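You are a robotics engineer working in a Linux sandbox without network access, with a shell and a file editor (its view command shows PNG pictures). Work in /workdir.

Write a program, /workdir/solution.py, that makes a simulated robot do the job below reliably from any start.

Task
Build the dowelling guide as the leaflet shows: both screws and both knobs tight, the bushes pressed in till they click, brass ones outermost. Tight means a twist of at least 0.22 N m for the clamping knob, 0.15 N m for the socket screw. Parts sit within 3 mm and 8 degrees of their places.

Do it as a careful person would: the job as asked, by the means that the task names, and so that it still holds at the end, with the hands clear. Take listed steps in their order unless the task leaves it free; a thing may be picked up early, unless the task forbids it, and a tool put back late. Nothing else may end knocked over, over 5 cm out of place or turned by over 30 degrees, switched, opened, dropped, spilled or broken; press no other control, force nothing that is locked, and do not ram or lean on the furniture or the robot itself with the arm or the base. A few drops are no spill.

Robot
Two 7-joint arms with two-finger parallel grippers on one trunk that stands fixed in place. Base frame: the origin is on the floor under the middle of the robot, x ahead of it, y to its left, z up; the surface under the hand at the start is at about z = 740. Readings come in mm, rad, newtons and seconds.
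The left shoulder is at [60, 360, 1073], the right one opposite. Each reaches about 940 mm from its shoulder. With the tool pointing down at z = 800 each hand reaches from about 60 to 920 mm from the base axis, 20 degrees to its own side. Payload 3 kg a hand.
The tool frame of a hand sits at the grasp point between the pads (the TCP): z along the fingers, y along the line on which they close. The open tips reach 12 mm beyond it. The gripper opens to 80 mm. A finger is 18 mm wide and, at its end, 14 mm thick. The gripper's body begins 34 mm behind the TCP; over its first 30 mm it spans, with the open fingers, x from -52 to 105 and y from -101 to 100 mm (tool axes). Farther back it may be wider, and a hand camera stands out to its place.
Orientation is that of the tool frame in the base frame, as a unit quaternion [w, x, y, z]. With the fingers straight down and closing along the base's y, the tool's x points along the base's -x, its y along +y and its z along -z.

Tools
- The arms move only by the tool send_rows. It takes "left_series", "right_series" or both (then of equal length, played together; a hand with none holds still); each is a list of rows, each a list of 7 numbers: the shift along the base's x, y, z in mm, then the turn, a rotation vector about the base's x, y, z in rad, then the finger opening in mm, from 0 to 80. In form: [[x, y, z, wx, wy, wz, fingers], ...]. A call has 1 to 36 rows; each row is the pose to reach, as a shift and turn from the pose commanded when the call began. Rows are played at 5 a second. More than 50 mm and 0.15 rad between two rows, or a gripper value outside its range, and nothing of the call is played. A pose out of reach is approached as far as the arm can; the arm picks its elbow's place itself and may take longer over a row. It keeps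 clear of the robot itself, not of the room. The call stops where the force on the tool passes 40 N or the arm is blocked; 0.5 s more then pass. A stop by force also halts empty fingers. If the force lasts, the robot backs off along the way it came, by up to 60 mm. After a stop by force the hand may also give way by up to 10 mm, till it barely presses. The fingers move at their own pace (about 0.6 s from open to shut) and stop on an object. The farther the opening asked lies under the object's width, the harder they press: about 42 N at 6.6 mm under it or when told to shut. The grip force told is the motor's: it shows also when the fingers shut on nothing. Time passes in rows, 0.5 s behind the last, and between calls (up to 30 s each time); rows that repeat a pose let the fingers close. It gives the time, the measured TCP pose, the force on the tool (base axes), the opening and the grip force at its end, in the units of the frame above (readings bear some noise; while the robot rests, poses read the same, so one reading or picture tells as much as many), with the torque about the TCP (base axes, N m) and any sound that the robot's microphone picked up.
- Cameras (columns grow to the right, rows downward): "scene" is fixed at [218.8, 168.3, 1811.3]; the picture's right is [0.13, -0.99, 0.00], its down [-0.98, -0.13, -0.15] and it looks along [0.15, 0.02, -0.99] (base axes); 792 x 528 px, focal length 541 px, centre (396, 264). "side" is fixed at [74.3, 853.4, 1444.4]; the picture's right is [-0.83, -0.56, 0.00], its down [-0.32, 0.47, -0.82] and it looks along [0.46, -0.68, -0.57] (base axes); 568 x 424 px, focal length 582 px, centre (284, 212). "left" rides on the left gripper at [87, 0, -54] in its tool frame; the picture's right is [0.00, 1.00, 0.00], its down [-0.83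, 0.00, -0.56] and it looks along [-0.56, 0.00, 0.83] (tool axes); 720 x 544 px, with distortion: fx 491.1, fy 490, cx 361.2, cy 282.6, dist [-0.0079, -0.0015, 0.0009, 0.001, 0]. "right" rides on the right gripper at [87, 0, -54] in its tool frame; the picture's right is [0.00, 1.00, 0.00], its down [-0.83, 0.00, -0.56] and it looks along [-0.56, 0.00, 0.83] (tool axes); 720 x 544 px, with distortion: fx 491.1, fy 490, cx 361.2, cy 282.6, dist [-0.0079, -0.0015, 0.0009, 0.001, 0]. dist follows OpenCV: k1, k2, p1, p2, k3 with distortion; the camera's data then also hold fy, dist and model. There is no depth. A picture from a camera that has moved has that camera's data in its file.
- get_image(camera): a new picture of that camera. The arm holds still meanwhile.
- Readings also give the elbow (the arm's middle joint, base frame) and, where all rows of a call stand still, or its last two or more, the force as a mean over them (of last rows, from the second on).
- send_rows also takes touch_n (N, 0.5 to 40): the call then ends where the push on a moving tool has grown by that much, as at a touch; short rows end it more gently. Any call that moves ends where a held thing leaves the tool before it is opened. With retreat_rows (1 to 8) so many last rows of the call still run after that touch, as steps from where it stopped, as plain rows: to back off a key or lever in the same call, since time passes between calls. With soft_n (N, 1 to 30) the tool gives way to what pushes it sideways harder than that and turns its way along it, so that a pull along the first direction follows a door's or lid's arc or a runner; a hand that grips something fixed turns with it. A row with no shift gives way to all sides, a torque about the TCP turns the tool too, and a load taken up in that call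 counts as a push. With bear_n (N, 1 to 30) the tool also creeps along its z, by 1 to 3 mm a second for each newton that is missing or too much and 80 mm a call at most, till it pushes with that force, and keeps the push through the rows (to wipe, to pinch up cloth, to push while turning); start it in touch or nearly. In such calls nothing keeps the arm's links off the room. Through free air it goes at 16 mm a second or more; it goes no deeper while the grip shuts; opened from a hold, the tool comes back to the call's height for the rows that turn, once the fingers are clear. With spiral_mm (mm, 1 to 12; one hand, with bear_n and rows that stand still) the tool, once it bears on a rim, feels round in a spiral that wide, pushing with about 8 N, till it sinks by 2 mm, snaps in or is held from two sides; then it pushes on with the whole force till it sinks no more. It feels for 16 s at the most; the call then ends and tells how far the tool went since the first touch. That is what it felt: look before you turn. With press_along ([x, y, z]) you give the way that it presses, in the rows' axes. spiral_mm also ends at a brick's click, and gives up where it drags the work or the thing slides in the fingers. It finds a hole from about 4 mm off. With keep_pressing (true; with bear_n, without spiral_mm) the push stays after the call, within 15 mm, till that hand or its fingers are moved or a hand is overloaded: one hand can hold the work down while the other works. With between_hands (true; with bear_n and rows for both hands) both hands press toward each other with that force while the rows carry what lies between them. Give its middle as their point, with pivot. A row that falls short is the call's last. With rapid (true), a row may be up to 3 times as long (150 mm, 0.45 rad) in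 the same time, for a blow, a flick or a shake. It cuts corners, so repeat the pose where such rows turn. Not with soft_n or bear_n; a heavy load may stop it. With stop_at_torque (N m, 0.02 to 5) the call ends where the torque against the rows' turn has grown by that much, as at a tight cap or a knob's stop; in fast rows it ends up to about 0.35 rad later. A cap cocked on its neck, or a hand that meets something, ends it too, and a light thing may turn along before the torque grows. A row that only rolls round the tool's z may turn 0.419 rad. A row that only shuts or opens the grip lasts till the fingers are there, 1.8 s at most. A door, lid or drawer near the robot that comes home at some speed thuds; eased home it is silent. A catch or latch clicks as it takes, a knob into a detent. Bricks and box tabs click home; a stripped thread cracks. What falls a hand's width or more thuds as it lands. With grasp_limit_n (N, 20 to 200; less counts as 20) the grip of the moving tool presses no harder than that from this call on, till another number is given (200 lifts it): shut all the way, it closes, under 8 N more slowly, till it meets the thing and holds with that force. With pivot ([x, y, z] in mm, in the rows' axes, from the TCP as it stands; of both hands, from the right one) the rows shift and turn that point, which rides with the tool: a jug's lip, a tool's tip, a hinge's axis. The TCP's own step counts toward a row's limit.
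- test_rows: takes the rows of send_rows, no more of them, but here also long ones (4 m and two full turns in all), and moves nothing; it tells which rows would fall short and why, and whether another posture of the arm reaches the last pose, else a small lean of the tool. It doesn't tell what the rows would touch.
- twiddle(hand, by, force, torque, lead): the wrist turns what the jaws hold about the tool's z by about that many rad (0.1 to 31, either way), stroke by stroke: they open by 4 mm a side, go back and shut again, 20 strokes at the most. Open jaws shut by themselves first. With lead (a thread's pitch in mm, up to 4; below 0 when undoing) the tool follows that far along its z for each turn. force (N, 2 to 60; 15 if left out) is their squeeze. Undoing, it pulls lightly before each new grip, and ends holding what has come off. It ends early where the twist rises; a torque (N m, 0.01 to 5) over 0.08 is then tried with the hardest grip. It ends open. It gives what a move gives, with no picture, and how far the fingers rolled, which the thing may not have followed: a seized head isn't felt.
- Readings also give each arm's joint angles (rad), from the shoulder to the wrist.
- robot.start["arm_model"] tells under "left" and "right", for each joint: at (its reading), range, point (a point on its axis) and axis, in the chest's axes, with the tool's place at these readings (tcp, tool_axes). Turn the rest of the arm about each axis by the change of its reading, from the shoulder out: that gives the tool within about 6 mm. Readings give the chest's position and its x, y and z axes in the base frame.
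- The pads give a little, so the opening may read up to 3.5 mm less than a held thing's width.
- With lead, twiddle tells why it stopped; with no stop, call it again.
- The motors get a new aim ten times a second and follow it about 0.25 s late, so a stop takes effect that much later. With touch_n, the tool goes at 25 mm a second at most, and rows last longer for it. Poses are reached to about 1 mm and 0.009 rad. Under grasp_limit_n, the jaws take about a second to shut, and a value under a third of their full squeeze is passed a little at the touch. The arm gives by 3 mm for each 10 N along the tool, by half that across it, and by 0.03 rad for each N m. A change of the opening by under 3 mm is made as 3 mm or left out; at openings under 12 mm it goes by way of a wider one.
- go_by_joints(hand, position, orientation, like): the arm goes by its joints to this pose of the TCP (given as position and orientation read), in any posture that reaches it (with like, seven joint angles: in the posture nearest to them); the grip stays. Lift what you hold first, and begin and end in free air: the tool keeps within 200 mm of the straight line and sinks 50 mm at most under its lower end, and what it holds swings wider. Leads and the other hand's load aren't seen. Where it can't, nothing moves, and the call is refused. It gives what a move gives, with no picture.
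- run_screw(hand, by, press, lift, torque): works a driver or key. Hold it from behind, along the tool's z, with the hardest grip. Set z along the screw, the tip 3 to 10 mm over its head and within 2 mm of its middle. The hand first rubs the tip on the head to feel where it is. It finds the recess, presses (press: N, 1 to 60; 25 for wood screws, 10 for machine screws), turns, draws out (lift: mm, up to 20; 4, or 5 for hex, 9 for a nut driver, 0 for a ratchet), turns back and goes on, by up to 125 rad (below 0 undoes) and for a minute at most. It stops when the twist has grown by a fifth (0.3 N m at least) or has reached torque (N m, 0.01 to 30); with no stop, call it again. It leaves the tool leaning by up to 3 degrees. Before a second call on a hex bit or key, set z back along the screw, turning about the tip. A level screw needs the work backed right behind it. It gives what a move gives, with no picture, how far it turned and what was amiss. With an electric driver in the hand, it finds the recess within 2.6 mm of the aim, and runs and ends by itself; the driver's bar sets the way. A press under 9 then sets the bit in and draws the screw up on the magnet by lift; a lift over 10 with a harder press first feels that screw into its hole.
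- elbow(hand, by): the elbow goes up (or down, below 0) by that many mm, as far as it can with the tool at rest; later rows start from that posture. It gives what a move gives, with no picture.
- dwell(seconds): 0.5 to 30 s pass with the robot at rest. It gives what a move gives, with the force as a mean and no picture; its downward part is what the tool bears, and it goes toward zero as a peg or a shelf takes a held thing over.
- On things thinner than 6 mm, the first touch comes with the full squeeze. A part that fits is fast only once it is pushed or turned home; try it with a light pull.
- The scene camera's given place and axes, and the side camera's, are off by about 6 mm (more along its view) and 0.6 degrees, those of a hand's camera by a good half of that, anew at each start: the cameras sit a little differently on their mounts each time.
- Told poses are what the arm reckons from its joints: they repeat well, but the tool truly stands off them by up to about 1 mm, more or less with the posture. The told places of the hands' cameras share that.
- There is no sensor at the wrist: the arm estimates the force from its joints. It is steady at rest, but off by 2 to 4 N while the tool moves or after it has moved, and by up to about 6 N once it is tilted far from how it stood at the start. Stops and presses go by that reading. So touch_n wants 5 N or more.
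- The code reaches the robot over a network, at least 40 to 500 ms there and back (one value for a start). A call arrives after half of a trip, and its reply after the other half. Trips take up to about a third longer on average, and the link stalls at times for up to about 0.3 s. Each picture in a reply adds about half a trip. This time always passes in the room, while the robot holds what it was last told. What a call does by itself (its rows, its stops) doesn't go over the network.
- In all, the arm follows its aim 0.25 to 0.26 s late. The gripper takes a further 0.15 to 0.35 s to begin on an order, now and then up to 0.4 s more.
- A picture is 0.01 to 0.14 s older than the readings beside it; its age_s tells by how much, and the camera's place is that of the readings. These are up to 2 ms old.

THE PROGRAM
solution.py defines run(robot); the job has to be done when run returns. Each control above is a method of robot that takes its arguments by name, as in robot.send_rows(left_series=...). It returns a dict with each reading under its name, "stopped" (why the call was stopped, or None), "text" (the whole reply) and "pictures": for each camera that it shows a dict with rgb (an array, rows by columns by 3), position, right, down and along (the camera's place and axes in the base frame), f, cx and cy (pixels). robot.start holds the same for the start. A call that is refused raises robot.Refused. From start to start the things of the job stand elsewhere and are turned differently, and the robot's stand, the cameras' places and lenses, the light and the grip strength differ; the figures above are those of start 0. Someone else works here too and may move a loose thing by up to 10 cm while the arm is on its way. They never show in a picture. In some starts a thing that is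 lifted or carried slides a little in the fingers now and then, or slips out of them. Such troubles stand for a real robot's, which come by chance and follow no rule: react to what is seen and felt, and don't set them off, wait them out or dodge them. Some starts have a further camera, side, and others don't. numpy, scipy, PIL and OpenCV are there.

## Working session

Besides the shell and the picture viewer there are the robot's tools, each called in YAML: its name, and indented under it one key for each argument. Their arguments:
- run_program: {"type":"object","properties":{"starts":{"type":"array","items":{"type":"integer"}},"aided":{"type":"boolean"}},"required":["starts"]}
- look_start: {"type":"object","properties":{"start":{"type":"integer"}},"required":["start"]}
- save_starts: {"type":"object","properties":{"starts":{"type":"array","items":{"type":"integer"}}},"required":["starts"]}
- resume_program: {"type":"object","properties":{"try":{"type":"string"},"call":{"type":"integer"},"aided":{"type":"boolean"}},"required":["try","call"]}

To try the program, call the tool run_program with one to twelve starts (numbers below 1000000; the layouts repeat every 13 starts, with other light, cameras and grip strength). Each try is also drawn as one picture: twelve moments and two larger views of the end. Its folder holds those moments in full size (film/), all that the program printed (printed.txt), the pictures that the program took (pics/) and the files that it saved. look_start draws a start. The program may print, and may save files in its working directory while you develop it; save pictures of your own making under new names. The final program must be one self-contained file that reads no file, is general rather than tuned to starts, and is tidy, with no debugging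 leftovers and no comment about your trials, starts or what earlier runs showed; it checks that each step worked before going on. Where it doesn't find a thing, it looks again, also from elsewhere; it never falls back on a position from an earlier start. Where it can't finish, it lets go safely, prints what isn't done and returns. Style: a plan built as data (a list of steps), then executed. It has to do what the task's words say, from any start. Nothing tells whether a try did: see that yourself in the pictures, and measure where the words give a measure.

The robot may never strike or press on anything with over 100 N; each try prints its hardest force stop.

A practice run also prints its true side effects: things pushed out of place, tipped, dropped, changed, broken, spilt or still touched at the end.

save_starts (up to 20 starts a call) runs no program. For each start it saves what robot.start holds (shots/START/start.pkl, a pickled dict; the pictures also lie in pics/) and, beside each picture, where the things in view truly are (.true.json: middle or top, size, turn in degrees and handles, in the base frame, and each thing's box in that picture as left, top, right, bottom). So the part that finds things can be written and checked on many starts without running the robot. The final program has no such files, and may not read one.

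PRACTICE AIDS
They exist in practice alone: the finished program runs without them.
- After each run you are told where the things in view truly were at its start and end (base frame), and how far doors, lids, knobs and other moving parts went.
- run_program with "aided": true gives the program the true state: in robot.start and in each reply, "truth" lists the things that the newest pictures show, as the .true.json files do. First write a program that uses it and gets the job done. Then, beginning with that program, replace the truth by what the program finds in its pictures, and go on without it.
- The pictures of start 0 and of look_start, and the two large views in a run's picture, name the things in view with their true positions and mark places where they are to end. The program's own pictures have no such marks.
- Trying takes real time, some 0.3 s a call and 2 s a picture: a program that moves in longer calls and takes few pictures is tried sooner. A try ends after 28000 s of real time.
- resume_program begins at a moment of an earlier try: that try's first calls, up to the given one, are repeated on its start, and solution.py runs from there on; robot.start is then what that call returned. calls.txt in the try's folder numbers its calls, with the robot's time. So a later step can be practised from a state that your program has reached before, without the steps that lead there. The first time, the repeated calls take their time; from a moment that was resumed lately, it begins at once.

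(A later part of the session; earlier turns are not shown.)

```bash
cd /workdir; cat src/j_cell.py
```

```text
# ---------------------------------------------------------------- the robot at its work place

CRUISE = TABLE + 112    # the fingers, and what they carry, travel above this level
AWKWARD = 100           # the cost of a grip that is taken only if there is no other way
ACROSS_GRAIN = turn(Z, 40) @ X  # stereo needs its baseline slanted to the grain of the wood


@dataclass(frozen=True)
class Seat:
    """Where a part goes, in the frame of its anchor. It is guided over the last `entry` mm of its way down, and
    in once it is within `play` of the place. The hand may lean by `lean` degrees, and lets go `drop` mm early.
    From the place it may be screwed down by `thread` mm."""
    kind: Kind
    anchor: Kind
    place: tuple
    entry: float
    play: float = 3.0
    lean: float = 23.0
    drop: float = 0.0
    thread: float = 0.0
    yaw: float = None

    def pose(self, world):
        return world.the(self.anchor).pose @ Pose(self.place, turn(Z, self.yaw or 0))

    def goals(self, world, rise=0.0):
        pose = self.pose(world).shifted((self.drop + rise) * Z)
        return [pose @ likeness for likeness in self.kind.likenesses()] if self.yaw is None else [pose]


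def nearest_turn(poses, pose):
    return max(poses, key=lambda other: np.trace(other.R @ pose.R.T))


class Cell:
    """Looks, moves, takes things and puts them down."""

    def __init__(self, robot):
        readings = dict(robot.start)
        self.hands = [Hand(robot, readings, name) for name in ("left", "right")]
        self.world, self.centre, self.surveys = World(), None, 0
        self.shunned = []   # closing directions of the grips that failed in this step

    @property
    def clicks(self):
        return sum(hand.clicks for hand in self.hands)

    def other(self, hand):
        return self.hands[hand is self.hands[0]]

    def relief(self, *without):
        return self.world.relief(*without, *(hand.load for hand in self.hands))

    # ------------------------------------------------------------ moving

    def together(self, *goals):
        """Move both hands at once, high above the table."""
        paths = [hand.between(hand.pose, goal, 45) for hand, goal in zip(self.hands, goals)]
        count = max(map(len, paths)) + 1
        for first in range(0, count, 36):
            rows = {hand.name + "_series": hand.rows((path + path[-1:] * count)[first:min(count, first + 36)])
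                    for hand, path in zip(self.hands, paths)}
            if self.hands[0].call("send_rows", **rows)["stopped"]:
                raise Trouble("a hand met something on its way")

    def route(self, hand, goal, opening=0):
        """Legs that lead up, across at a level that clears everything, and down to the goal."""
        relief, start = self.relief(), hand.pose
        points = np.vstack([BODY_SKIN, finger_skin(0, round(max(hand.width, opening)))[::3]])
        if hand.load:
            points = np.vstack([points, hand.grasp(hand.load.shape.sample)])
        for level in np.arange(CRUISE, CRUISE + 300, 8):
            up, across = (Pose((*pose.p[:2], max(pose.p[2], level)), pose.R) for pose in (start, goal))
            swept = np.array([pose(points) for pose in [up] + hand.between(up, across, 20)])
            if swept[..., 2].min() >= CRUISE and relief.gap(swept, 12).min() > 10:
                return [(up, 25), (across, 42), (goal, 12)]
        raise Trouble(f"the {hand.name} hand has no free way")

    def rest(self, hand, afresh=False):
        """Send a hand home, and have its arm unwind there if need be."""
        if not near(hand.pose, hand.home, 30, 20):
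            legs = self.route(hand, hand.home)
            hand.go(*legs[:3 if hand.reaches(legs) else 1])
        if afresh or hand.wound_up or not near(hand.pose, hand.home, 30, 20):
            hand.unwind()

    def park(self):
        for hand in sorted(self.hands, key=lambda hand: -hand.pose.p[2]):
            self.rest(hand)

    def travel(self, hand, goal, opening=None, then=(), alone=True):
        """Go to the goal, if the arm can get there and on through the poses `then`."""
        if alone:
            self.rest(self.other(hand))
        for afresh in (False, True):
            if afresh:
                self.rest(hand, afresh)
            up, *legs = self.route(hand, goal, opening or 0)
            if hand.reaches([up, *legs, *((pose, 25) for pose in then)]):
                break
        else:
            hand.barred += [goal, *then]
            raise OutOfReach(f"the {hand.name} hand cannot get to its place")
        if opening is None:
            return hand.go(up, *legs)
        if up[0].p[2] > hand.pose.p[2] + 1:
            hand.go(up)
        hand.opening = opening
        hand.go(*legs)

    # ------------------------------------------------------------ looking

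    def find_plate(self, views):
        """The rough pose of the blue plate, from views that all show it."""
        points = np.pad(Relief.ground_plan(2), ((0, 0), (0, 0), (0, 1)), constant_values=TABLE + 22)
        share = np.mean([view.sees(points) * BLUE.match(view.tints(points)) for view in views], axis=0) ** 2
        for clarity, cell, yaw in peaks(share, 1, 40, 208, 1):
            if clarity > 0.15:
                return Pose(points[cell] - 10 * Z, turn(Z, yaw))
        return None

    def calibrate(self):
        """Work out, from views of the blue plate, how each camera sits and how the two arms' readings differ."""
        for hand in self.hands:
            hand.opening = 20.0
        for x, y in ((0, 0), (0, 130), (0, -130), (90, 0), (-60, 0)):
            self.together(*(Pose((390 + x, y + 200 * hand.side, 1100), turn(Z, -35 * hand.side) @ turn(Y, 5) @ DOWN)
                            for hand in self.hands))
            firsts = [hand.look() for hand in self.hands]
            if rough := self.find_plate(firsts):
                break
        else:
            raise Trouble("the blue plate is not to be seen")
        plates, slack = [], (20, 20, 0.1, 0.01, 0.01, 5)
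        for hand, first in zip(self.hands, firsts):
            views = []
            for ahead, aside, distance, yaw, lean in ((0, 0, 230, 50, 5), (20, 0, 250, 0, 30), (-20, 130, 320, -20, 22),
                                                      (40, 0, 240, -90, 0), (40, 0, 250, -140, 25)):
                pose = viewpoint(rough.p + (ahead, aside * hand.side, 10), distance, yaw * hand.side, lean)
                self.together(*(pose if one is hand else one.home for one in self.hands))
                views.append(hand.look())
            plate = self.find_plate(views) or rough
            plate = fit(PLATE.shape, plate, views, slack, (28, 20, 14, 10, 6, 4, 3, 2), calibrate=True)
            first.remount(views[0].mount)
            plate = fit(PLATE.shape, plate, views + [first], slack, (8, 6, 4, 3, 2, 2, 2), calibrate=True)
            if np.mean([agreement(PLATE.shape, plate, [view]) for view in views]) < 0.6:
                raise Trouble(f"the {hand.name} camera's views of the plate do not agree")
            border = plate(lattice((-45, -35, 35), np.arange(-100, 101, 10), [0]).reshape(-1, 3))
            hand.mount = first.mount
            hand.white = hand.white + np.median(np.vstack([view.tints(border[view.sees(border)]) for view in views]), axis=0)[:2]
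            plates.append(plate.p)
        for hand, place in zip(self.hands, plates):
            hand.bias = hand.bias + np.mean(plates, axis=0) - place
        self.centre = np.mean(plates, axis=0) + 58 * X

    def photograph(self):
        """Pairs of views that cover the work place and the leaflets. Each time they are from elsewhere."""
        self.park()
        slant, shift = ((0, 0), (30, 25), (-30, -25), (-12, 40))[self.surveys % 4]
        self.surveys += 1
        pairs = []
        for hand in self.hands[::-1]:
            hand.opening = 20.0
            for target, *aim in (((10 + 110 * hand.side + shift, 0, 0), 350, slant, 18 - 4 * hand.side),
                                 ((300, 150, 100), 400, 0, -18), ((120 + shift, 190, 0), 350, slant, 14),
                                 ((-100 + shift, 190, 0), 350, slant, 22)):
                pose = viewpoint(self.centre + np.multiply(target, (1, hand.side, 1)), *aim)
                across = unit(np.cross((pose @ CAMERA).axis, ACROSS_GRAIN))
                pairs.append([])
                for step in (-25, 25):
                    self.together(*(pose.shifted(step * across) if one is hand else one.home for one in self.hands))
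                    pairs[-1].append(hand.look())
        return pairs

    def survey(self, *needed):
        """See where everything is: from above, then from close by where in doubt. Again if needed kinds are missing."""
        world = self.world
        if self.centre is None:
            self.calibrate()
        for _ in range(3):
            survey = Survey(world, self.centre, self.photograph())
            doubts = survey.run()
            for kind in world.missing():
                for thing in [thing for thing in doubts if thing.kind is kind and world.vacant(kind, thing.pose)][:3]:
                    if kind in world.missing() and self.inspect(thing, SURE) and world.vacant(kind, thing.pose):
                        world.add(kind, thing.pose)
            survey.mark_clutter()
            self.centre = next((board.pose.p + 12 * Z for board in world.all(BOARD)), self.centre)
            missing = [kind.name for kind in world.missing() if kind in (BOARD, BASE, *needed)]
            if not missing:
                return
        raise Trouble("not to be found: " + ", ".join(missing))

    def refit(self, thing, views):
        """Correct a thing's pose from new views. Tells whether they show it."""
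        kind, others = self.world.looks(thing.kind), self.world.beside(thing)
        flat = min(thing.pose.tilt, 180 - thing.pose.tilt) < 0.5 or thing.seated
        slack, best = (3, 3, 0.01, 0.01, 0.01, 5) if flat else (1.5, 1.5, 0.2, 1, 1, 3), (0, None)
        for doubt, reaches in ((0, (10, 6, 4, 3, 2)), (0.12, (30, 22, 15, 10, 6, 4, 3, 2))):
            if best[0] < SURE:
                pose = fit(kind.shape, thing.pose, views, slack, reaches, others)
                best = likeliest([best, (merit(kind, pose, views, others) - doubt, pose)])
        seen = best[0] > (FAIR if best[1] and not kind.grips and near(best[1], thing.pose, 2.5, 2) else LIKELY)
        if seen:
            self.world.update(thing, best[1])
        return seen

    def refit_seat(self, seat, view):
        """Correct the pose of what the seat is in. Tells whether the view shows it."""
        kinds = dict.fromkeys((STAND if seat.anchor is STAND else BASE, seat.anchor))
        return any([self.refit(self.world.the(kind), [view]) for kind in kinds])

    def refit_load(self, hand, *views):
        """Correct where the load sits in the fingers, if enough of it shows."""
        thing, others, best = hand.load, [hand.as_obstacle()] * (len(views) > 1), (0, None)
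        if sum(len(outline(thing.shape, thing.pose, view, others)[0]) for view in views) < 24:
            return
        slack = (0.4, 0.4, 1, 1.5, 4, 1.5) if thing.kind.grips[0].thin else (0.25, 0.2, 1, 0.3, 2, 0.3)
        for slide in (0, 4, -3, 8):
            if best[0] < SURE:
                pose = fit(thing.shape, thing.pose.shifted(-slide * Z), views, slack,
                           (14, 10, 6, 4, 3, 3) if slide else (10, 6, 4, 3, 3), others, hand.pose.R)
                best = likeliest([best, (merit(thing.kind, pose, views, others) - 0.15 * bool(slide), pose)])
        if best[0] < 0.6 * LIKELY:
            raise Trouble(f"the {thing.kind.name} does not sit in the fingers as it should")
        thing.pose, hand.grasp = best[1], hand.pose.inv() @ best[1]

    def viewpoints(self, hand, place):
        """Poses from which a hand can see a place from different sides."""
        relief, found = self.relief(), []
        for off in (100, 0, -100):
            poses = (viewpoint(place, distance, hand.mid_yaw(place) + off + more, lean)
                     for distance in (190, 230, 280, 340) for lean in (4, 20, -12) for more in (0, 25, -25))
            found += islice((pose for pose in poses if hand.effort(pose) < 9 and has_room(relief, pose.R, pose.p, 0, 80, 10, 15)), 1)
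        return found

    def inspect(self, thing, least=LIKELY):
        """Work out a thing's pose anew from close views. Tells whether it is still about where it was."""
        world, views = self.world, []
        kind, place, others = world.looks(thing.kind), thing.pose(thing.kind.landmark), world.beside(thing)
        plans = [(hand, self.viewpoints(hand, place)) for hand in self.hands]
        hand, poses = min(plans, key=lambda plan: sum(plan[0].effort(pose) - 20 for pose in plan[1]))
        for pose in poses:
            self.travel(hand, pose, None if hand.load else 30)
            views.append(hand.look())
        if not views:
            return False
        ground = world.relief(thing, *(other for other in others if other.kind.grips and not other.seated))
        best = settle(kind, thing.pose, views, ground, others)
        for tilts in (kind.tilts, kind.all_tilts):
            if best[0] < SURE + 0.1:
                best = likeliest([best, search(kind, place, thing.pose.yaw, tilts, views, ground, others)])
        if best[0] > least:
            world.update(thing, best[1])
        return best[0] > least

    # ------------------------------------------------------------ taking

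    def plan_pick(self, thing, seat=None):
        """The best grip on a thing: one that puts it in the seat, or lets the other hand take over, or sets it aside."""
        relief, goals, kind = self.relief(thing), seat and seat.goals(self.world, -1.2), thing.kind
        takes = cache(lambda hand: straight_takes(relief, self.other(hand), kind, goals))
        if not kind.period and 1 < thing.pose.tilt < 179:
            across = unit(np.cross(Z, thing.pose.axis))
            thing.pose = Pose(thing.pose.p, np.column_stack([across, np.cross(thing.pose.axis, across), thing.pose.axis]))

        def off_axis(R):
            return min(angle(R[:, 2], -Z), angle(R[:, 2], Z) if kind.flips else 180)

        routes = ((0, lambda R: off_axis(R) <= seat.lean, lambda hand, held, width: putting(relief, hand, goals, held, width, seat.lean).cost),
                  (30, lambda R: angle(R[:, 2], -Z) > 72 or kind.flips, lambda hand, held, width: passing(hand, held, width, takes(hand)).cost),
                  (70, lambda R: True, lambda hand, held, width: 0.1 * off_axis(held.R)))
        best = Move(200)
        for toll, wanted, onward in routes if seat else routes[-1:]:
            if toll < best.cost:
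                move = picking(relief, self.hands, thing, wanted, onward, self.shunned, best.cost - toll)
                best = replace(move, cost=move.cost + toll) if move.tool else best
        return best

    def plan_drag(self, thing):
        """The best way to slide a thing to where it can be taken. Small loose parts in the way go along."""
        small = [other for other in self.world.beside(thing) if other.kind.tumbles and not other.seated]
        fixed, relief, best = self.relief(thing, *small), self.relief(thing), (np.inf,)
        ways = sorted(drags(fixed, relief, self.hands, thing), key=lambda way: way[0] - 0.3 * np.linalg.norm(way[3]))
        for cost, hand, tool, shift in ways[:24]:
            moved = Thing(thing.kind, thing.pose.shifted(shift))
            bumps = relief.gap(moved.pose(moved.shape.sample), 1) < fixed.gap(moved.pose(moved.shape.sample), 1) - 2
            cost, bound = cost + 15 * bumps, 60 - 0.3 * np.linalg.norm(shift)
            cost += picking(fixed if bumps else relief, self.hands, moved, lambda R: True, lambda *_: 0, (),
                            min(bound, best[0] - cost)).cost
            if cost < best[0] - 0.01:
                best = cost, hand, tool, shift
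        return best[1:]

    def make_room(self, thing):
        """Take away a small part that lies beside a thing."""
        gaps = {other: np.linalg.norm(other.middle - thing.middle) - thing.shape.radius
                for other in self.world.beside(thing) if other.kind.tumbles and not other.seated}
        for other in sorted(gaps, key=gaps.get):
            if gaps[other] < 70 and self.plan_pick(other).tool:
                return self.set_aside(self.pick(lambda: [other]))
        raise Trouble(f"the {thing.kind.name} lies where the fingers cannot get at it")

    def drag(self, hand, tool, shift):
        self.travel(hand, tool.shifted(60 * Z), 0, [tool, tool.shifted(shift)])
        hand.go((tool.shifted(40 * Z), 8))
        hand.feel(tool.shifted(-4 * Z), 6, 4)
        pressed = hand.pose.shifted(-2.5 * Z)
        hand.play([pressed] * 2 + hand.between(pressed, pressed.shifted(shift), 4) + [pressed.shifted(shift)], touch_n=25)
        hand.go((hand.pose.shifted(8 * Z), 4), (hand.pose.shifted(40 * Z), 10))

    def close_on(self, hand, thing, move):
        """Shut the fingers, which stand about at the move's pose, and check what they find."""
        hand.fingers(0)
        if not move.width - 4.5 < hand.width < move.width + 1.5:
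            found = hand.width
            hand.fingers(move.opening)
            raise Trouble(f"the fingers shut to {found:.1f} mm on the {thing.kind.name}")
        off = hand.pose.inv()(move.tool.p) * (1, 0, 1)
        hand.load, hand.grasp, hand.load_width = thing, Pose(off) @ move.held.inv(), hand.width

    def first_choice(self, things, seat):
        """The first of the things that can be taken well, or else the one that can be taken best, and the move."""
        plans = []
        for thing in things:
            if all(move.cost > AWKWARD for _, move in plans):
                plans.append((thing, self.plan_pick(thing, seat)))
        return min(plans, key=lambda plan: plan[1].cost)

    def approach(self, choice, seat):
        """Bring a hand over a thing of the choice, which is freed first if it is hemmed in, and see that it still lies
        there. Tells the thing and the move that takes it."""
        inspected = []
        for trial in range(10):
            thing, move = self.first_choice(choice(), seat)
            if thing not in inspected and (thing.pose.tilt > 0.5 or move.cost > AWKWARD or self.shunned):
                inspected.append(thing)
                if not self.inspect(thing):
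                    raise Trouble(f"the {thing.kind.name} is no longer where it was")
            elif move.cost > AWKWARD and (trial < 5 or not move.tool) and (plan := self.plan_drag(thing)):
                self.drag(*plan)
                self.survey(thing.kind)
                inspected.clear()
            elif not move.tool:
                self.make_room(thing)
                inspected.clear()
            else:
                was = thing.pose
                self.travel(move.hand, backed(move.tool, 42), move.opening, [move.tool, move.tool.shifted(60 * Z)])
                if not self.refit(thing, [move.hand.look()]):
                    raise Trouble(f"the {thing.kind.name} is no longer where it was")
                if np.linalg.norm(thing.middle - was(thing.shape.middle)) < 3:
                    return thing, replace(move, tool=thing.pose @ was.inv() @ move.tool)
        raise Trouble(f"the {thing.kind.name} does not keep still")

    def pick(self, choice, seat=None):
        """Take one of the things that choice() lists. Tells the hand that holds it."""
        thing, move = self.approach(choice, seat)
        hand = move.hand
        self.shunned.append(move.tool.R[:, 1])
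        hand.go((backed(move.tool, 30), 8))
        bite = thing.pose(thing.shape.sample)[:, 2].max() - move.tool(TIP * Z)[2]
        if hand.feel(move.tool.shifted(-np.clip(6 - bite, 0, 3) * Z)):
            if not near(hand.pose, move.tool, 3):
                raise Trouble(f"the fingers met something on their way to the {thing.kind.name}")
            hand.play([hand.pose.shifted(0.4 * Z)])
        self.close_on(hand, thing, move)
        hand.go((hand.pose.shifted(24 * Z), 6), (hand.pose.shifted(50 * Z), 13))
        self.refit_load(hand, hand.look())
        self.shunned.pop()
        return hand

    def hand_over(self, giver, take):
        """Pass the giver's load to the other hand."""
        thing, taker = giver.load, take.hand
        given = take.tool @ take.held.inv() @ giver.grasp.inv()
        self.travel(giver, given, then=[backed(given, 150)])
        view = giver.look()
        self.travel(taker, backed(take.tool, 150), take.opening, [take.tool], alone=False)
        try:
            taker.go((backed(take.tool, 70), 25), (backed(take.tool, 50), 10))
            self.refit_load(giver, view, taker.look())
            take.tool = thing.pose @ take.held
            taker.go((backed(take.tool, 28), 8))
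            if taker.feel(take.tool) and not near(taker.pose, take.tool, 2.5):
                raise Trouble(f"the hands met in passing the {thing.kind.name}")
            self.close_on(taker, thing, take)
        except Trouble:
            taker.go((backed(taker.pose, 150), 15))
            raise
        giver.load = None
        giver.fingers(giver.width + 13)
        giver.go((backed(giver.pose, 30), 10), (backed(giver.pose, 150), 30))
        self.rest(giver)
        self.refit_load(taker, taker.look())

    def plan_put(self, hand, seat):
        return putting(self.relief(), hand, seat.goals(self.world, 1), hand.grasp.inv(), round(hand.load_width + 1), seat.lean + 7)

    def spares(self, seat):
        """The loose things that go to the seat, the nearest first."""
        if not self.world.loose(seat.kind):
            self.survey(seat.kind)
        place = seat.pose(self.world).p
        return sorted(self.world.loose(seat.kind), key=lambda thing: np.linalg.norm(thing.middle - place))

    def fetch(self, seat):
        """Get a part into a hand such that it can be put at the seat. Tells that hand."""
        for _ in range(6):
            hand = next((hand for hand in self.hands if hand.load), None) or self.pick(lambda: self.spares(seat), seat)
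            if self.plan_put(hand, seat).tool:
                return hand
            takes = straight_takes(self.relief(), self.other(hand), seat.kind, seat.goals(self.world, -1.2))
            take = passing(hand, hand.grasp.inv(), round(hand.load_width + 1), takes)
            if take.tool:
                self.hand_over(hand, take)
            else:
                self.set_aside(hand, seat)
        raise Trouble(f"no grip on the {seat.kind.name} will put it in place")

    # ------------------------------------------------------------ putting

    def let_go(self, hand, opening):
        hand.load = None
        hand.fingers(opening)
        hand.go((hand.pose.shifted(15 * Z), 8), (hand.pose.shifted(45 * Z), 15))

    def lay_downs(self, hand):
        """Moves that lay the load down in a way that it will stay, first where the board has the most room."""
        kind, relief, board = hand.load.kind, self.relief(), self.world.the(BOARD).pose
        level = board.p[2] + 12
        room = cv2.distanceTransform((np.abs(relief.at(Relief.ground_plan()) - level) < 1).astype(np.uint8), cv2.DIST_L2, 3)
        places = board(lattice(np.arange(-140, 101, 20), np.arange(-210, 211, 20), [12]).reshape(-1, 3))
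        places = sorted(places, key=lambda p: 0.03 * np.linalg.norm(p - hand.load.middle) - min(room[Relief.cells(p)], 55))
        straight = Pose(R=DOWN @ hand.grasp.R)
        tilt = next((tilt for tilt in kind.tilts + (180,) * kind.flips if abs(tilt - straight.tilt) < 48), straight.tilt)
        rest = swing(straight.axis, turn(Z, heading(straight.axis)) @ turn(Y, tilt) @ Z) @ straight.R
        lowest = np.vstack([kind.shape.sample, hand.grasp.inv()(finger_skin(round(hand.width), round(hand.width) + 12))])
        for k, place in enumerate(places[:150]):
            poses = [Pose(place - R @ kind.shape.middle, R) for R in (turn(Z, yaw) @ rest for yaw in range(k % 6 * 15, 360, 90))]
            poses = [pose.shifted((level + 3 - pose(lowest)[:, 2].min()) * Z) for pose in poses]
            poses = [pose for pose in poses if relief.gap(pose(kind.shape.sample), 10) > 2]
            if (move := putting(relief, hand, poses, hand.grasp.inv(), round(hand.load_width + 1), 48)).tool:
                yield move

    def set_aside(self, hand, seat=None):
        """Lay the load down, if possible where it can be taken again in a way that gets it to the seat."""
        moves = list(islice(self.lay_downs(hand), 12 if seat else 1))
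        if not moves:
            raise Trouble(f"there is no room to lay the {hand.load.kind.name} down")
        laid = (Thing(hand.load.kind, move.tool.shifted(-3 * Z) @ hand.grasp) for move in moves)
        move = next((move for move, thing in zip(moves, laid) if seat and self.plan_pick(thing, seat).cost < 70), moves[0])
        self.travel(hand, move.tool.shifted(20 * Z), then=[move.tool])
        hand.feel(move.tool.shifted(-8 * Z))
        self.let_go(hand, move.opening)

    def aim_at(self, hand, seat, clearance):
        """Bring the load over the seat, by sight, to that height above its entry. Tells the move that seats it."""
        world, move = self.world, self.plan_put(hand, seat)
        if not move.tool:
            raise Trouble(f"the {seat.kind.name} has shifted in the fingers")
        self.travel(hand, move.tool.shifted(max(CRUISE - seat.pose(world).p[2], seat.entry + 25) * Z), then=[move.tool])
        for look in range(4):
            view, before = hand.look(), move.tool
            self.refit_load(hand, view)
            hidden = look and seat.kind is BAR
            if not hidden and not self.refit_seat(seat, view) and look == 0:
                raise Trouble(f"the {seat.anchor.name} is no longer where it was")
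            move.tool = nearest_turn(seat.goals(world), hand.load.pose) @ hand.grasp.inv()
            over = move.tool.shifted((seat.entry + clearance) * Z)
            hand.go(*[(Pose((*over.p[:2], hand.pose.p[2]), over.R), 10)] * (look == 0), (over, 10))
            if look and near(move.tool, before, 1.5):
                break
        return move

    def lower(self, hand, seat):
        """Let the load down into the seat, feeling round where it catches. Tells the opening that frees it."""
        for _ in range(3):
            move = self.aim_at(hand, seat, 5)
            level, caught = move.tool.p[2], np.inf
            hand.feel(move.tool.shifted(-(0 if seat.drop else 2) * Z))
            for spiral in (False, True, False, True, False):
                if hand.pose.p[2] <= level + seat.play or spiral and hand.pose.p[2] > caught - 1:
                    break
                if spiral:
                    caught = hand.pose.p[2]
                    hand.play([hand.pose] * 3, bear_n=10, spiral_mm=3, press_along=[0, 0, -1])
                else:
                    hand.feel(Pose((*hand.pose.p[:2], level - 1), hand.pose.R), force=10)
            if hand.pose.p[2] <= level + seat.play:
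                return move.opening
            hand.go((Pose((*hand.pose.p[:2], level + seat.entry + 12), hand.pose.R), 5))
        raise Trouble(f"the {seat.kind.name} does not go in")
```

```bash
cd /workdir; cat src/h_hand.py; cat scratch/ed.py scratch/mk.sh scratch/f.sh scratch/tr.sh
```

```text
# ---------------------------------------------------------------- hands

DOWN = np.diag([-1.0, 1.0, -1.0])   # fingers down, camera on the robot's side
TIP, PAD, PALM = 12.0, -6.5, -34.5  # along the tool's z: the finger tips, the pads' rear edge, the gripper's body


class Trouble(Exception):
    """A step did not go as planned."""


class OutOfReach(Trouble):
    """The arm cannot make a planned move. Nothing has been upset."""


def upright(yaw):
    return turn(Z, yaw) @ DOWN


def tool_yaw(pose):
    R = pose.R @ DOWN
    return heading((R[0, 0] + R[1, 1], R[1, 0] - R[0, 1]))


def backed(pose, distance):
    return pose.shifted(-distance * pose.axis)


def viewpoint(target, distance, yaw, lean):
    """The tool pose from which the hand camera shows the target a little above its picture's middle."""
    R = turn(Z, yaw) @ turn(Y, lean) @ DOWN
    return Pose(target - R @ CAMERA(distance * unit([0, -0.1, 1])), R)


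class Hand:
    """One arm with its gripper and camera. `load` is the thing that it holds, `grasp` its pose in the tool frame."""

    def __init__(self, robot, readings, name):
        self.robot, self.readings, self.name = robot, readings, name
        self.side = 1 if name == "left" else -1
        self.shoulder = np.add(readings["chest position"], robot.start["arm_model"][name]["point"][0])
        self.mount, self.bias, self.white = np.zeros(6), np.zeros(3), np.array([0.11, 0.23])
        self.opening = min(self.width, 80.0)
        self.load, self.grasp, self.load_width = None, None, 0.0
        self.clicks = 0
        self.home = Pose((440, 470 * self.side, 1040), DOWN)
        self.barred = []    # poses that the arm has turned out not to reach

    @property
    def pose(self):
        w, x, y, z = self.readings[self.name + "_orientation"]
        return Pose(self.readings[self.name + "_position"] + self.bias, Rotation.from_quat([x, y, z, w]).as_matrix())

    @property
    def width(self):
        return float(self.readings[self.name + "_grip_width"])

    @property
    def wound_up(self):
        return np.abs(self.readings[self.name + "_joint angles"])[[0, 2, 4]].max() > 0.8

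    @property
    def twist(self):
        return float(self.readings[self.name + "_torque"][2])

    @property
    def push(self):
        return float(self.readings[self.name + "_force"][2])

    def posture(self, pose):
        """The arm at a pose, its elbow up: the wrist's distance from the shoulder, how far the tool is bent down from
        the forearm and aside (degrees), and the yaw at which the last joint stands in the middle of its range."""
        axis, flange = pose.axis, pose.p - 207 * pose.axis - self.shoulder
        forearm = flange * (1, 1, 0)
        for _ in range(2):
            wrist = flange - 88 * unit(forearm - (forearm @ axis) * axis)
            reach, outward = np.linalg.norm(wrist), unit(wrist * (1, 1, 0))
            dip = np.arccos(np.clip((reach ** 2 + 47600) / (786 * reach), -1, 1)) - np.arcsin(wrist[2] / reach) + 0.21
            forearm, inward = np.cos(dip) * outward - np.sin(dip) * Z, -np.sin(dip) * outward - np.cos(dip) * Z
        down, aside = np.degrees([np.arctan2(axis @ inward, axis @ forearm), np.arcsin(axis[:2] @ (-outward[1], outward[0]))])
        offset = forearm - (forearm @ axis) * axis
        return reach, down, aside, heading(offset + offset[2] / (1 - axis[2]) * axis) - 45 * self.side

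    def mid_yaw(self, place):
        return self.posture(Pose(place, DOWN))[3]

    def yaw(self, pose):
        """The pose's yaw, counted the way that the wrist winds."""
        middle = self.posture(pose)[3]
        return middle + wrap(tool_yaw(pose) - middle)

    def effort(self, pose):
        """A cost for how near the pose is to the arm's limits."""
        reach, down, aside, middle = self.posture(pose)
        bend, wound = np.hypot(max(down, 0), aside), abs(wrap(tool_yaw(pose) - middle))
        barred = any(near(pose, other, 50, 15) for other in self.barred)
        if barred or not 235 < reach < 690 or down < -12 and abs(aside) < 52 or wound > 148:
            return np.inf
        return (0.02 * max(0, reach - 470) + 0.1 * max(0, 290 - reach) + 0.15 * np.clip(30 - down, 0, 50) + 0.8 * max(0, 15 - bend)
                + 4 * (wound / 148) ** 4)

    def between(self, a, b, step):
        """Poses from a to b, turning the way that the wrist allows."""
        lean_a, lean_b = (rotvec(swing(-Z, pose.axis)) for pose in (a, b))
        yaw_a, yaw_b = self.yaw(a), self.yaw(b)
        if np.linalg.norm(rotvec(b.R @ a.R.T)) < 0.3:
            yaw_b = yaw_a + wrap(yaw_b - yaw_a)
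        sweep = np.linalg.norm(lean_b - lean_a) + abs(np.radians(yaw_b - yaw_a))
        count = max(1, int(np.ceil(max(np.linalg.norm(b.p - a.p) / step, sweep / 0.135))))
        return [Pose(a.p + t * (b.p - a.p), rot(lean_a + t * (lean_b - lean_a)) @ upright(yaw_a + t * (yaw_b - yaw_a)))
                for t in np.arange(1, count + 1) / count]

    def path(self, legs):
        """Each leg is a pose and the length of the rows towards it."""
        starts = [self.pose] + [pose for pose, _ in legs]
        return [pose for start, leg in zip(starts, legs) if not near(start, leg[0], 0.5, 0.3)
                for pose in self.between(start, *leg)] + starts[-1:]

    def reaches(self, legs):
        poses = self.path(legs)
        rows = self.rows(poses[::-1][::1 + len(poses) // 36][::-1])
        return "fall short" not in self.call("test_rows", **{self.name + "_series": rows})["text"]

    def rows(self, poses):
        """The poses as shifts and turns from here. Turns run on past half a circle."""
        now, rows, last = self.pose, [], np.zeros(3)
        for pose in poses:
            short = rotvec(pose.R @ now.R.T)
            last = min((short, short - 2 * np.pi * unit(short)), key=lambda vector: np.linalg.norm(vector - last))
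            rows.append([float(v) for v in (*(pose.p - now.p), *last, self.opening)])
        return rows

    def call(self, control, **arguments):
        """Use a control of the robot; what the hand holds goes along."""
        try:
            reply = getattr(self.robot, control)(**arguments)
        except self.robot.Refused as refusal:
            raise Trouble(f"{control} was refused: {refusal}") from None
        self.readings.update(reply)
        self.clicks += any(sound in reply["text"] for sound in ("snap", "click"))
        if self.load:
            self.load.pose = self.pose @ self.grasp
            if "left the tool" in reply["text"] or self.width < 0.5 * self.load_width:
                lost, self.load = self.load, None
                raise Trouble(f"the {lost.kind.name} slipped out of the {self.name} hand")
        return reply

    def play(self, poses, **options):
        """Send the poses as rows. Tells why they ended early, if they did."""
        while poses:
            reply = self.call("send_rows", **{self.name + "_series": self.rows(poses[:36])}, **options)
            poses = poses[36:]
            if reply["stopped"] or "out of reach" in reply["text"]:
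                return reply["stopped"] or "out of reach"
        return None

    def go(self, *legs):
        """Move through free air."""
        goal = legs[-1][0]
        for _ in range(2):
            stop = self.play(self.path(legs))
            if stop:
                break
            if near(self.pose, goal, 2, 1.2):
                return
            legs = [(goal, 8)]
        raise Trouble(f"the {self.name} hand did not get to its place: {stop or 'it stays off its aim'}")

    def feel(self, goal, force=7, step=5):
        """Move slowly to the goal, or till something pushes back twice. Tells whether something did."""
        for _ in range(2):
            if not self.play(self.between(self.pose, goal, step) + [goal], touch_n=force):
                return False
        return True

    def fingers(self, opening, squeeze=200):
        self.opening = float(np.clip(opening, 0, 80))
        self.play([self.pose], grasp_limit_n=squeeze)

    def unwind(self):
        """Go home by the joints, into a posture that leaves them all much room."""
        self.call("go_by_joints", hand=self.name, position=(self.home.p - self.bias).tolist(), orientation=[0, 0, 1, 0],
                  like=[0, -0.4, 0, 2.6, 0, 0.95, -0.3])

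    def as_obstacle(self):
        fingers = (Prism(oblong(20, 18, 0, side * (self.width / 2 + 9)), PALM, TIP + 1) for side in (1, -1))
        return Thing(replace(BOARD, shape=Shape(8, *fingers)), self.pose)

    def look(self):
        return View(self.call("get_image", camera=self.name)["pictures"][self.name], self)
def sub(p,*pairs):
    p='/workdir/'+p; s=open(p).read()
    for a,b in pairs:
        if isinstance(a,tuple):
            i=s.index(a[0]); j=s.index(a[1],i) if a[1] else len(s); s=s[:i]+b+s[j:]
        else:
            assert s.count(a)==1,(p,a,s.count(a)); s=s.replace(a,b)
    open(p,'w').write(s)
#!/bin/bash
# usage: mk.sh ['python line']   (development build)
cd /workdir; cat src/*.py scratch/dev.py > solution.py; echo -e "$1" >> solution.py; python3 -m py_compile solution.py
#!/bin/bash
sed -E "s/\[\"stopped in row ([0-9]+) \([a-z]+ hand\): the force on the tool changed by as much.*/TOUCH row \1/; s/ send / /; s/ moved \[0\. 0\. 0\.\]//; s/ +cpu 0\.[0-9]$//; s/\{'touch_n': ([0-9]+)\}/t\1/; s/'stop_at_torque'/sat/; s/ \((left|right) hand\): the torque grew.*/ TORQUE/; s/; the commanded pose.*//; s/socket screw/screw/; s/\{'bear_n': 10, 'spiral.*-1\]\}/SPIRAL/" | cut -c1-${1:-190}
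#!/bin/bash
# usage: tr.sh run from to [width]   (trace between two call numbers, condensed)
awk -v a=$2 -v b=$3 '/^   #/{n=substr($1,2)+0} n>=a && n<=b' /workdir/runs/$1*/trace.txt | sed -E "s/\[\"stopped in row ([0-9]+) \([a-z]+ hand\): the force on the tool changed by as much.*/TOUCH row \1/; s/ moved \[0\. 0\. 0\.\]//; s/ +cpu 0\.[0-9]$//; s/\{'touch_n': ([0-9]+)\}/t\1/; s/ send / /; s/socket screw/screw/" | cut -c1-${4:-200}
```

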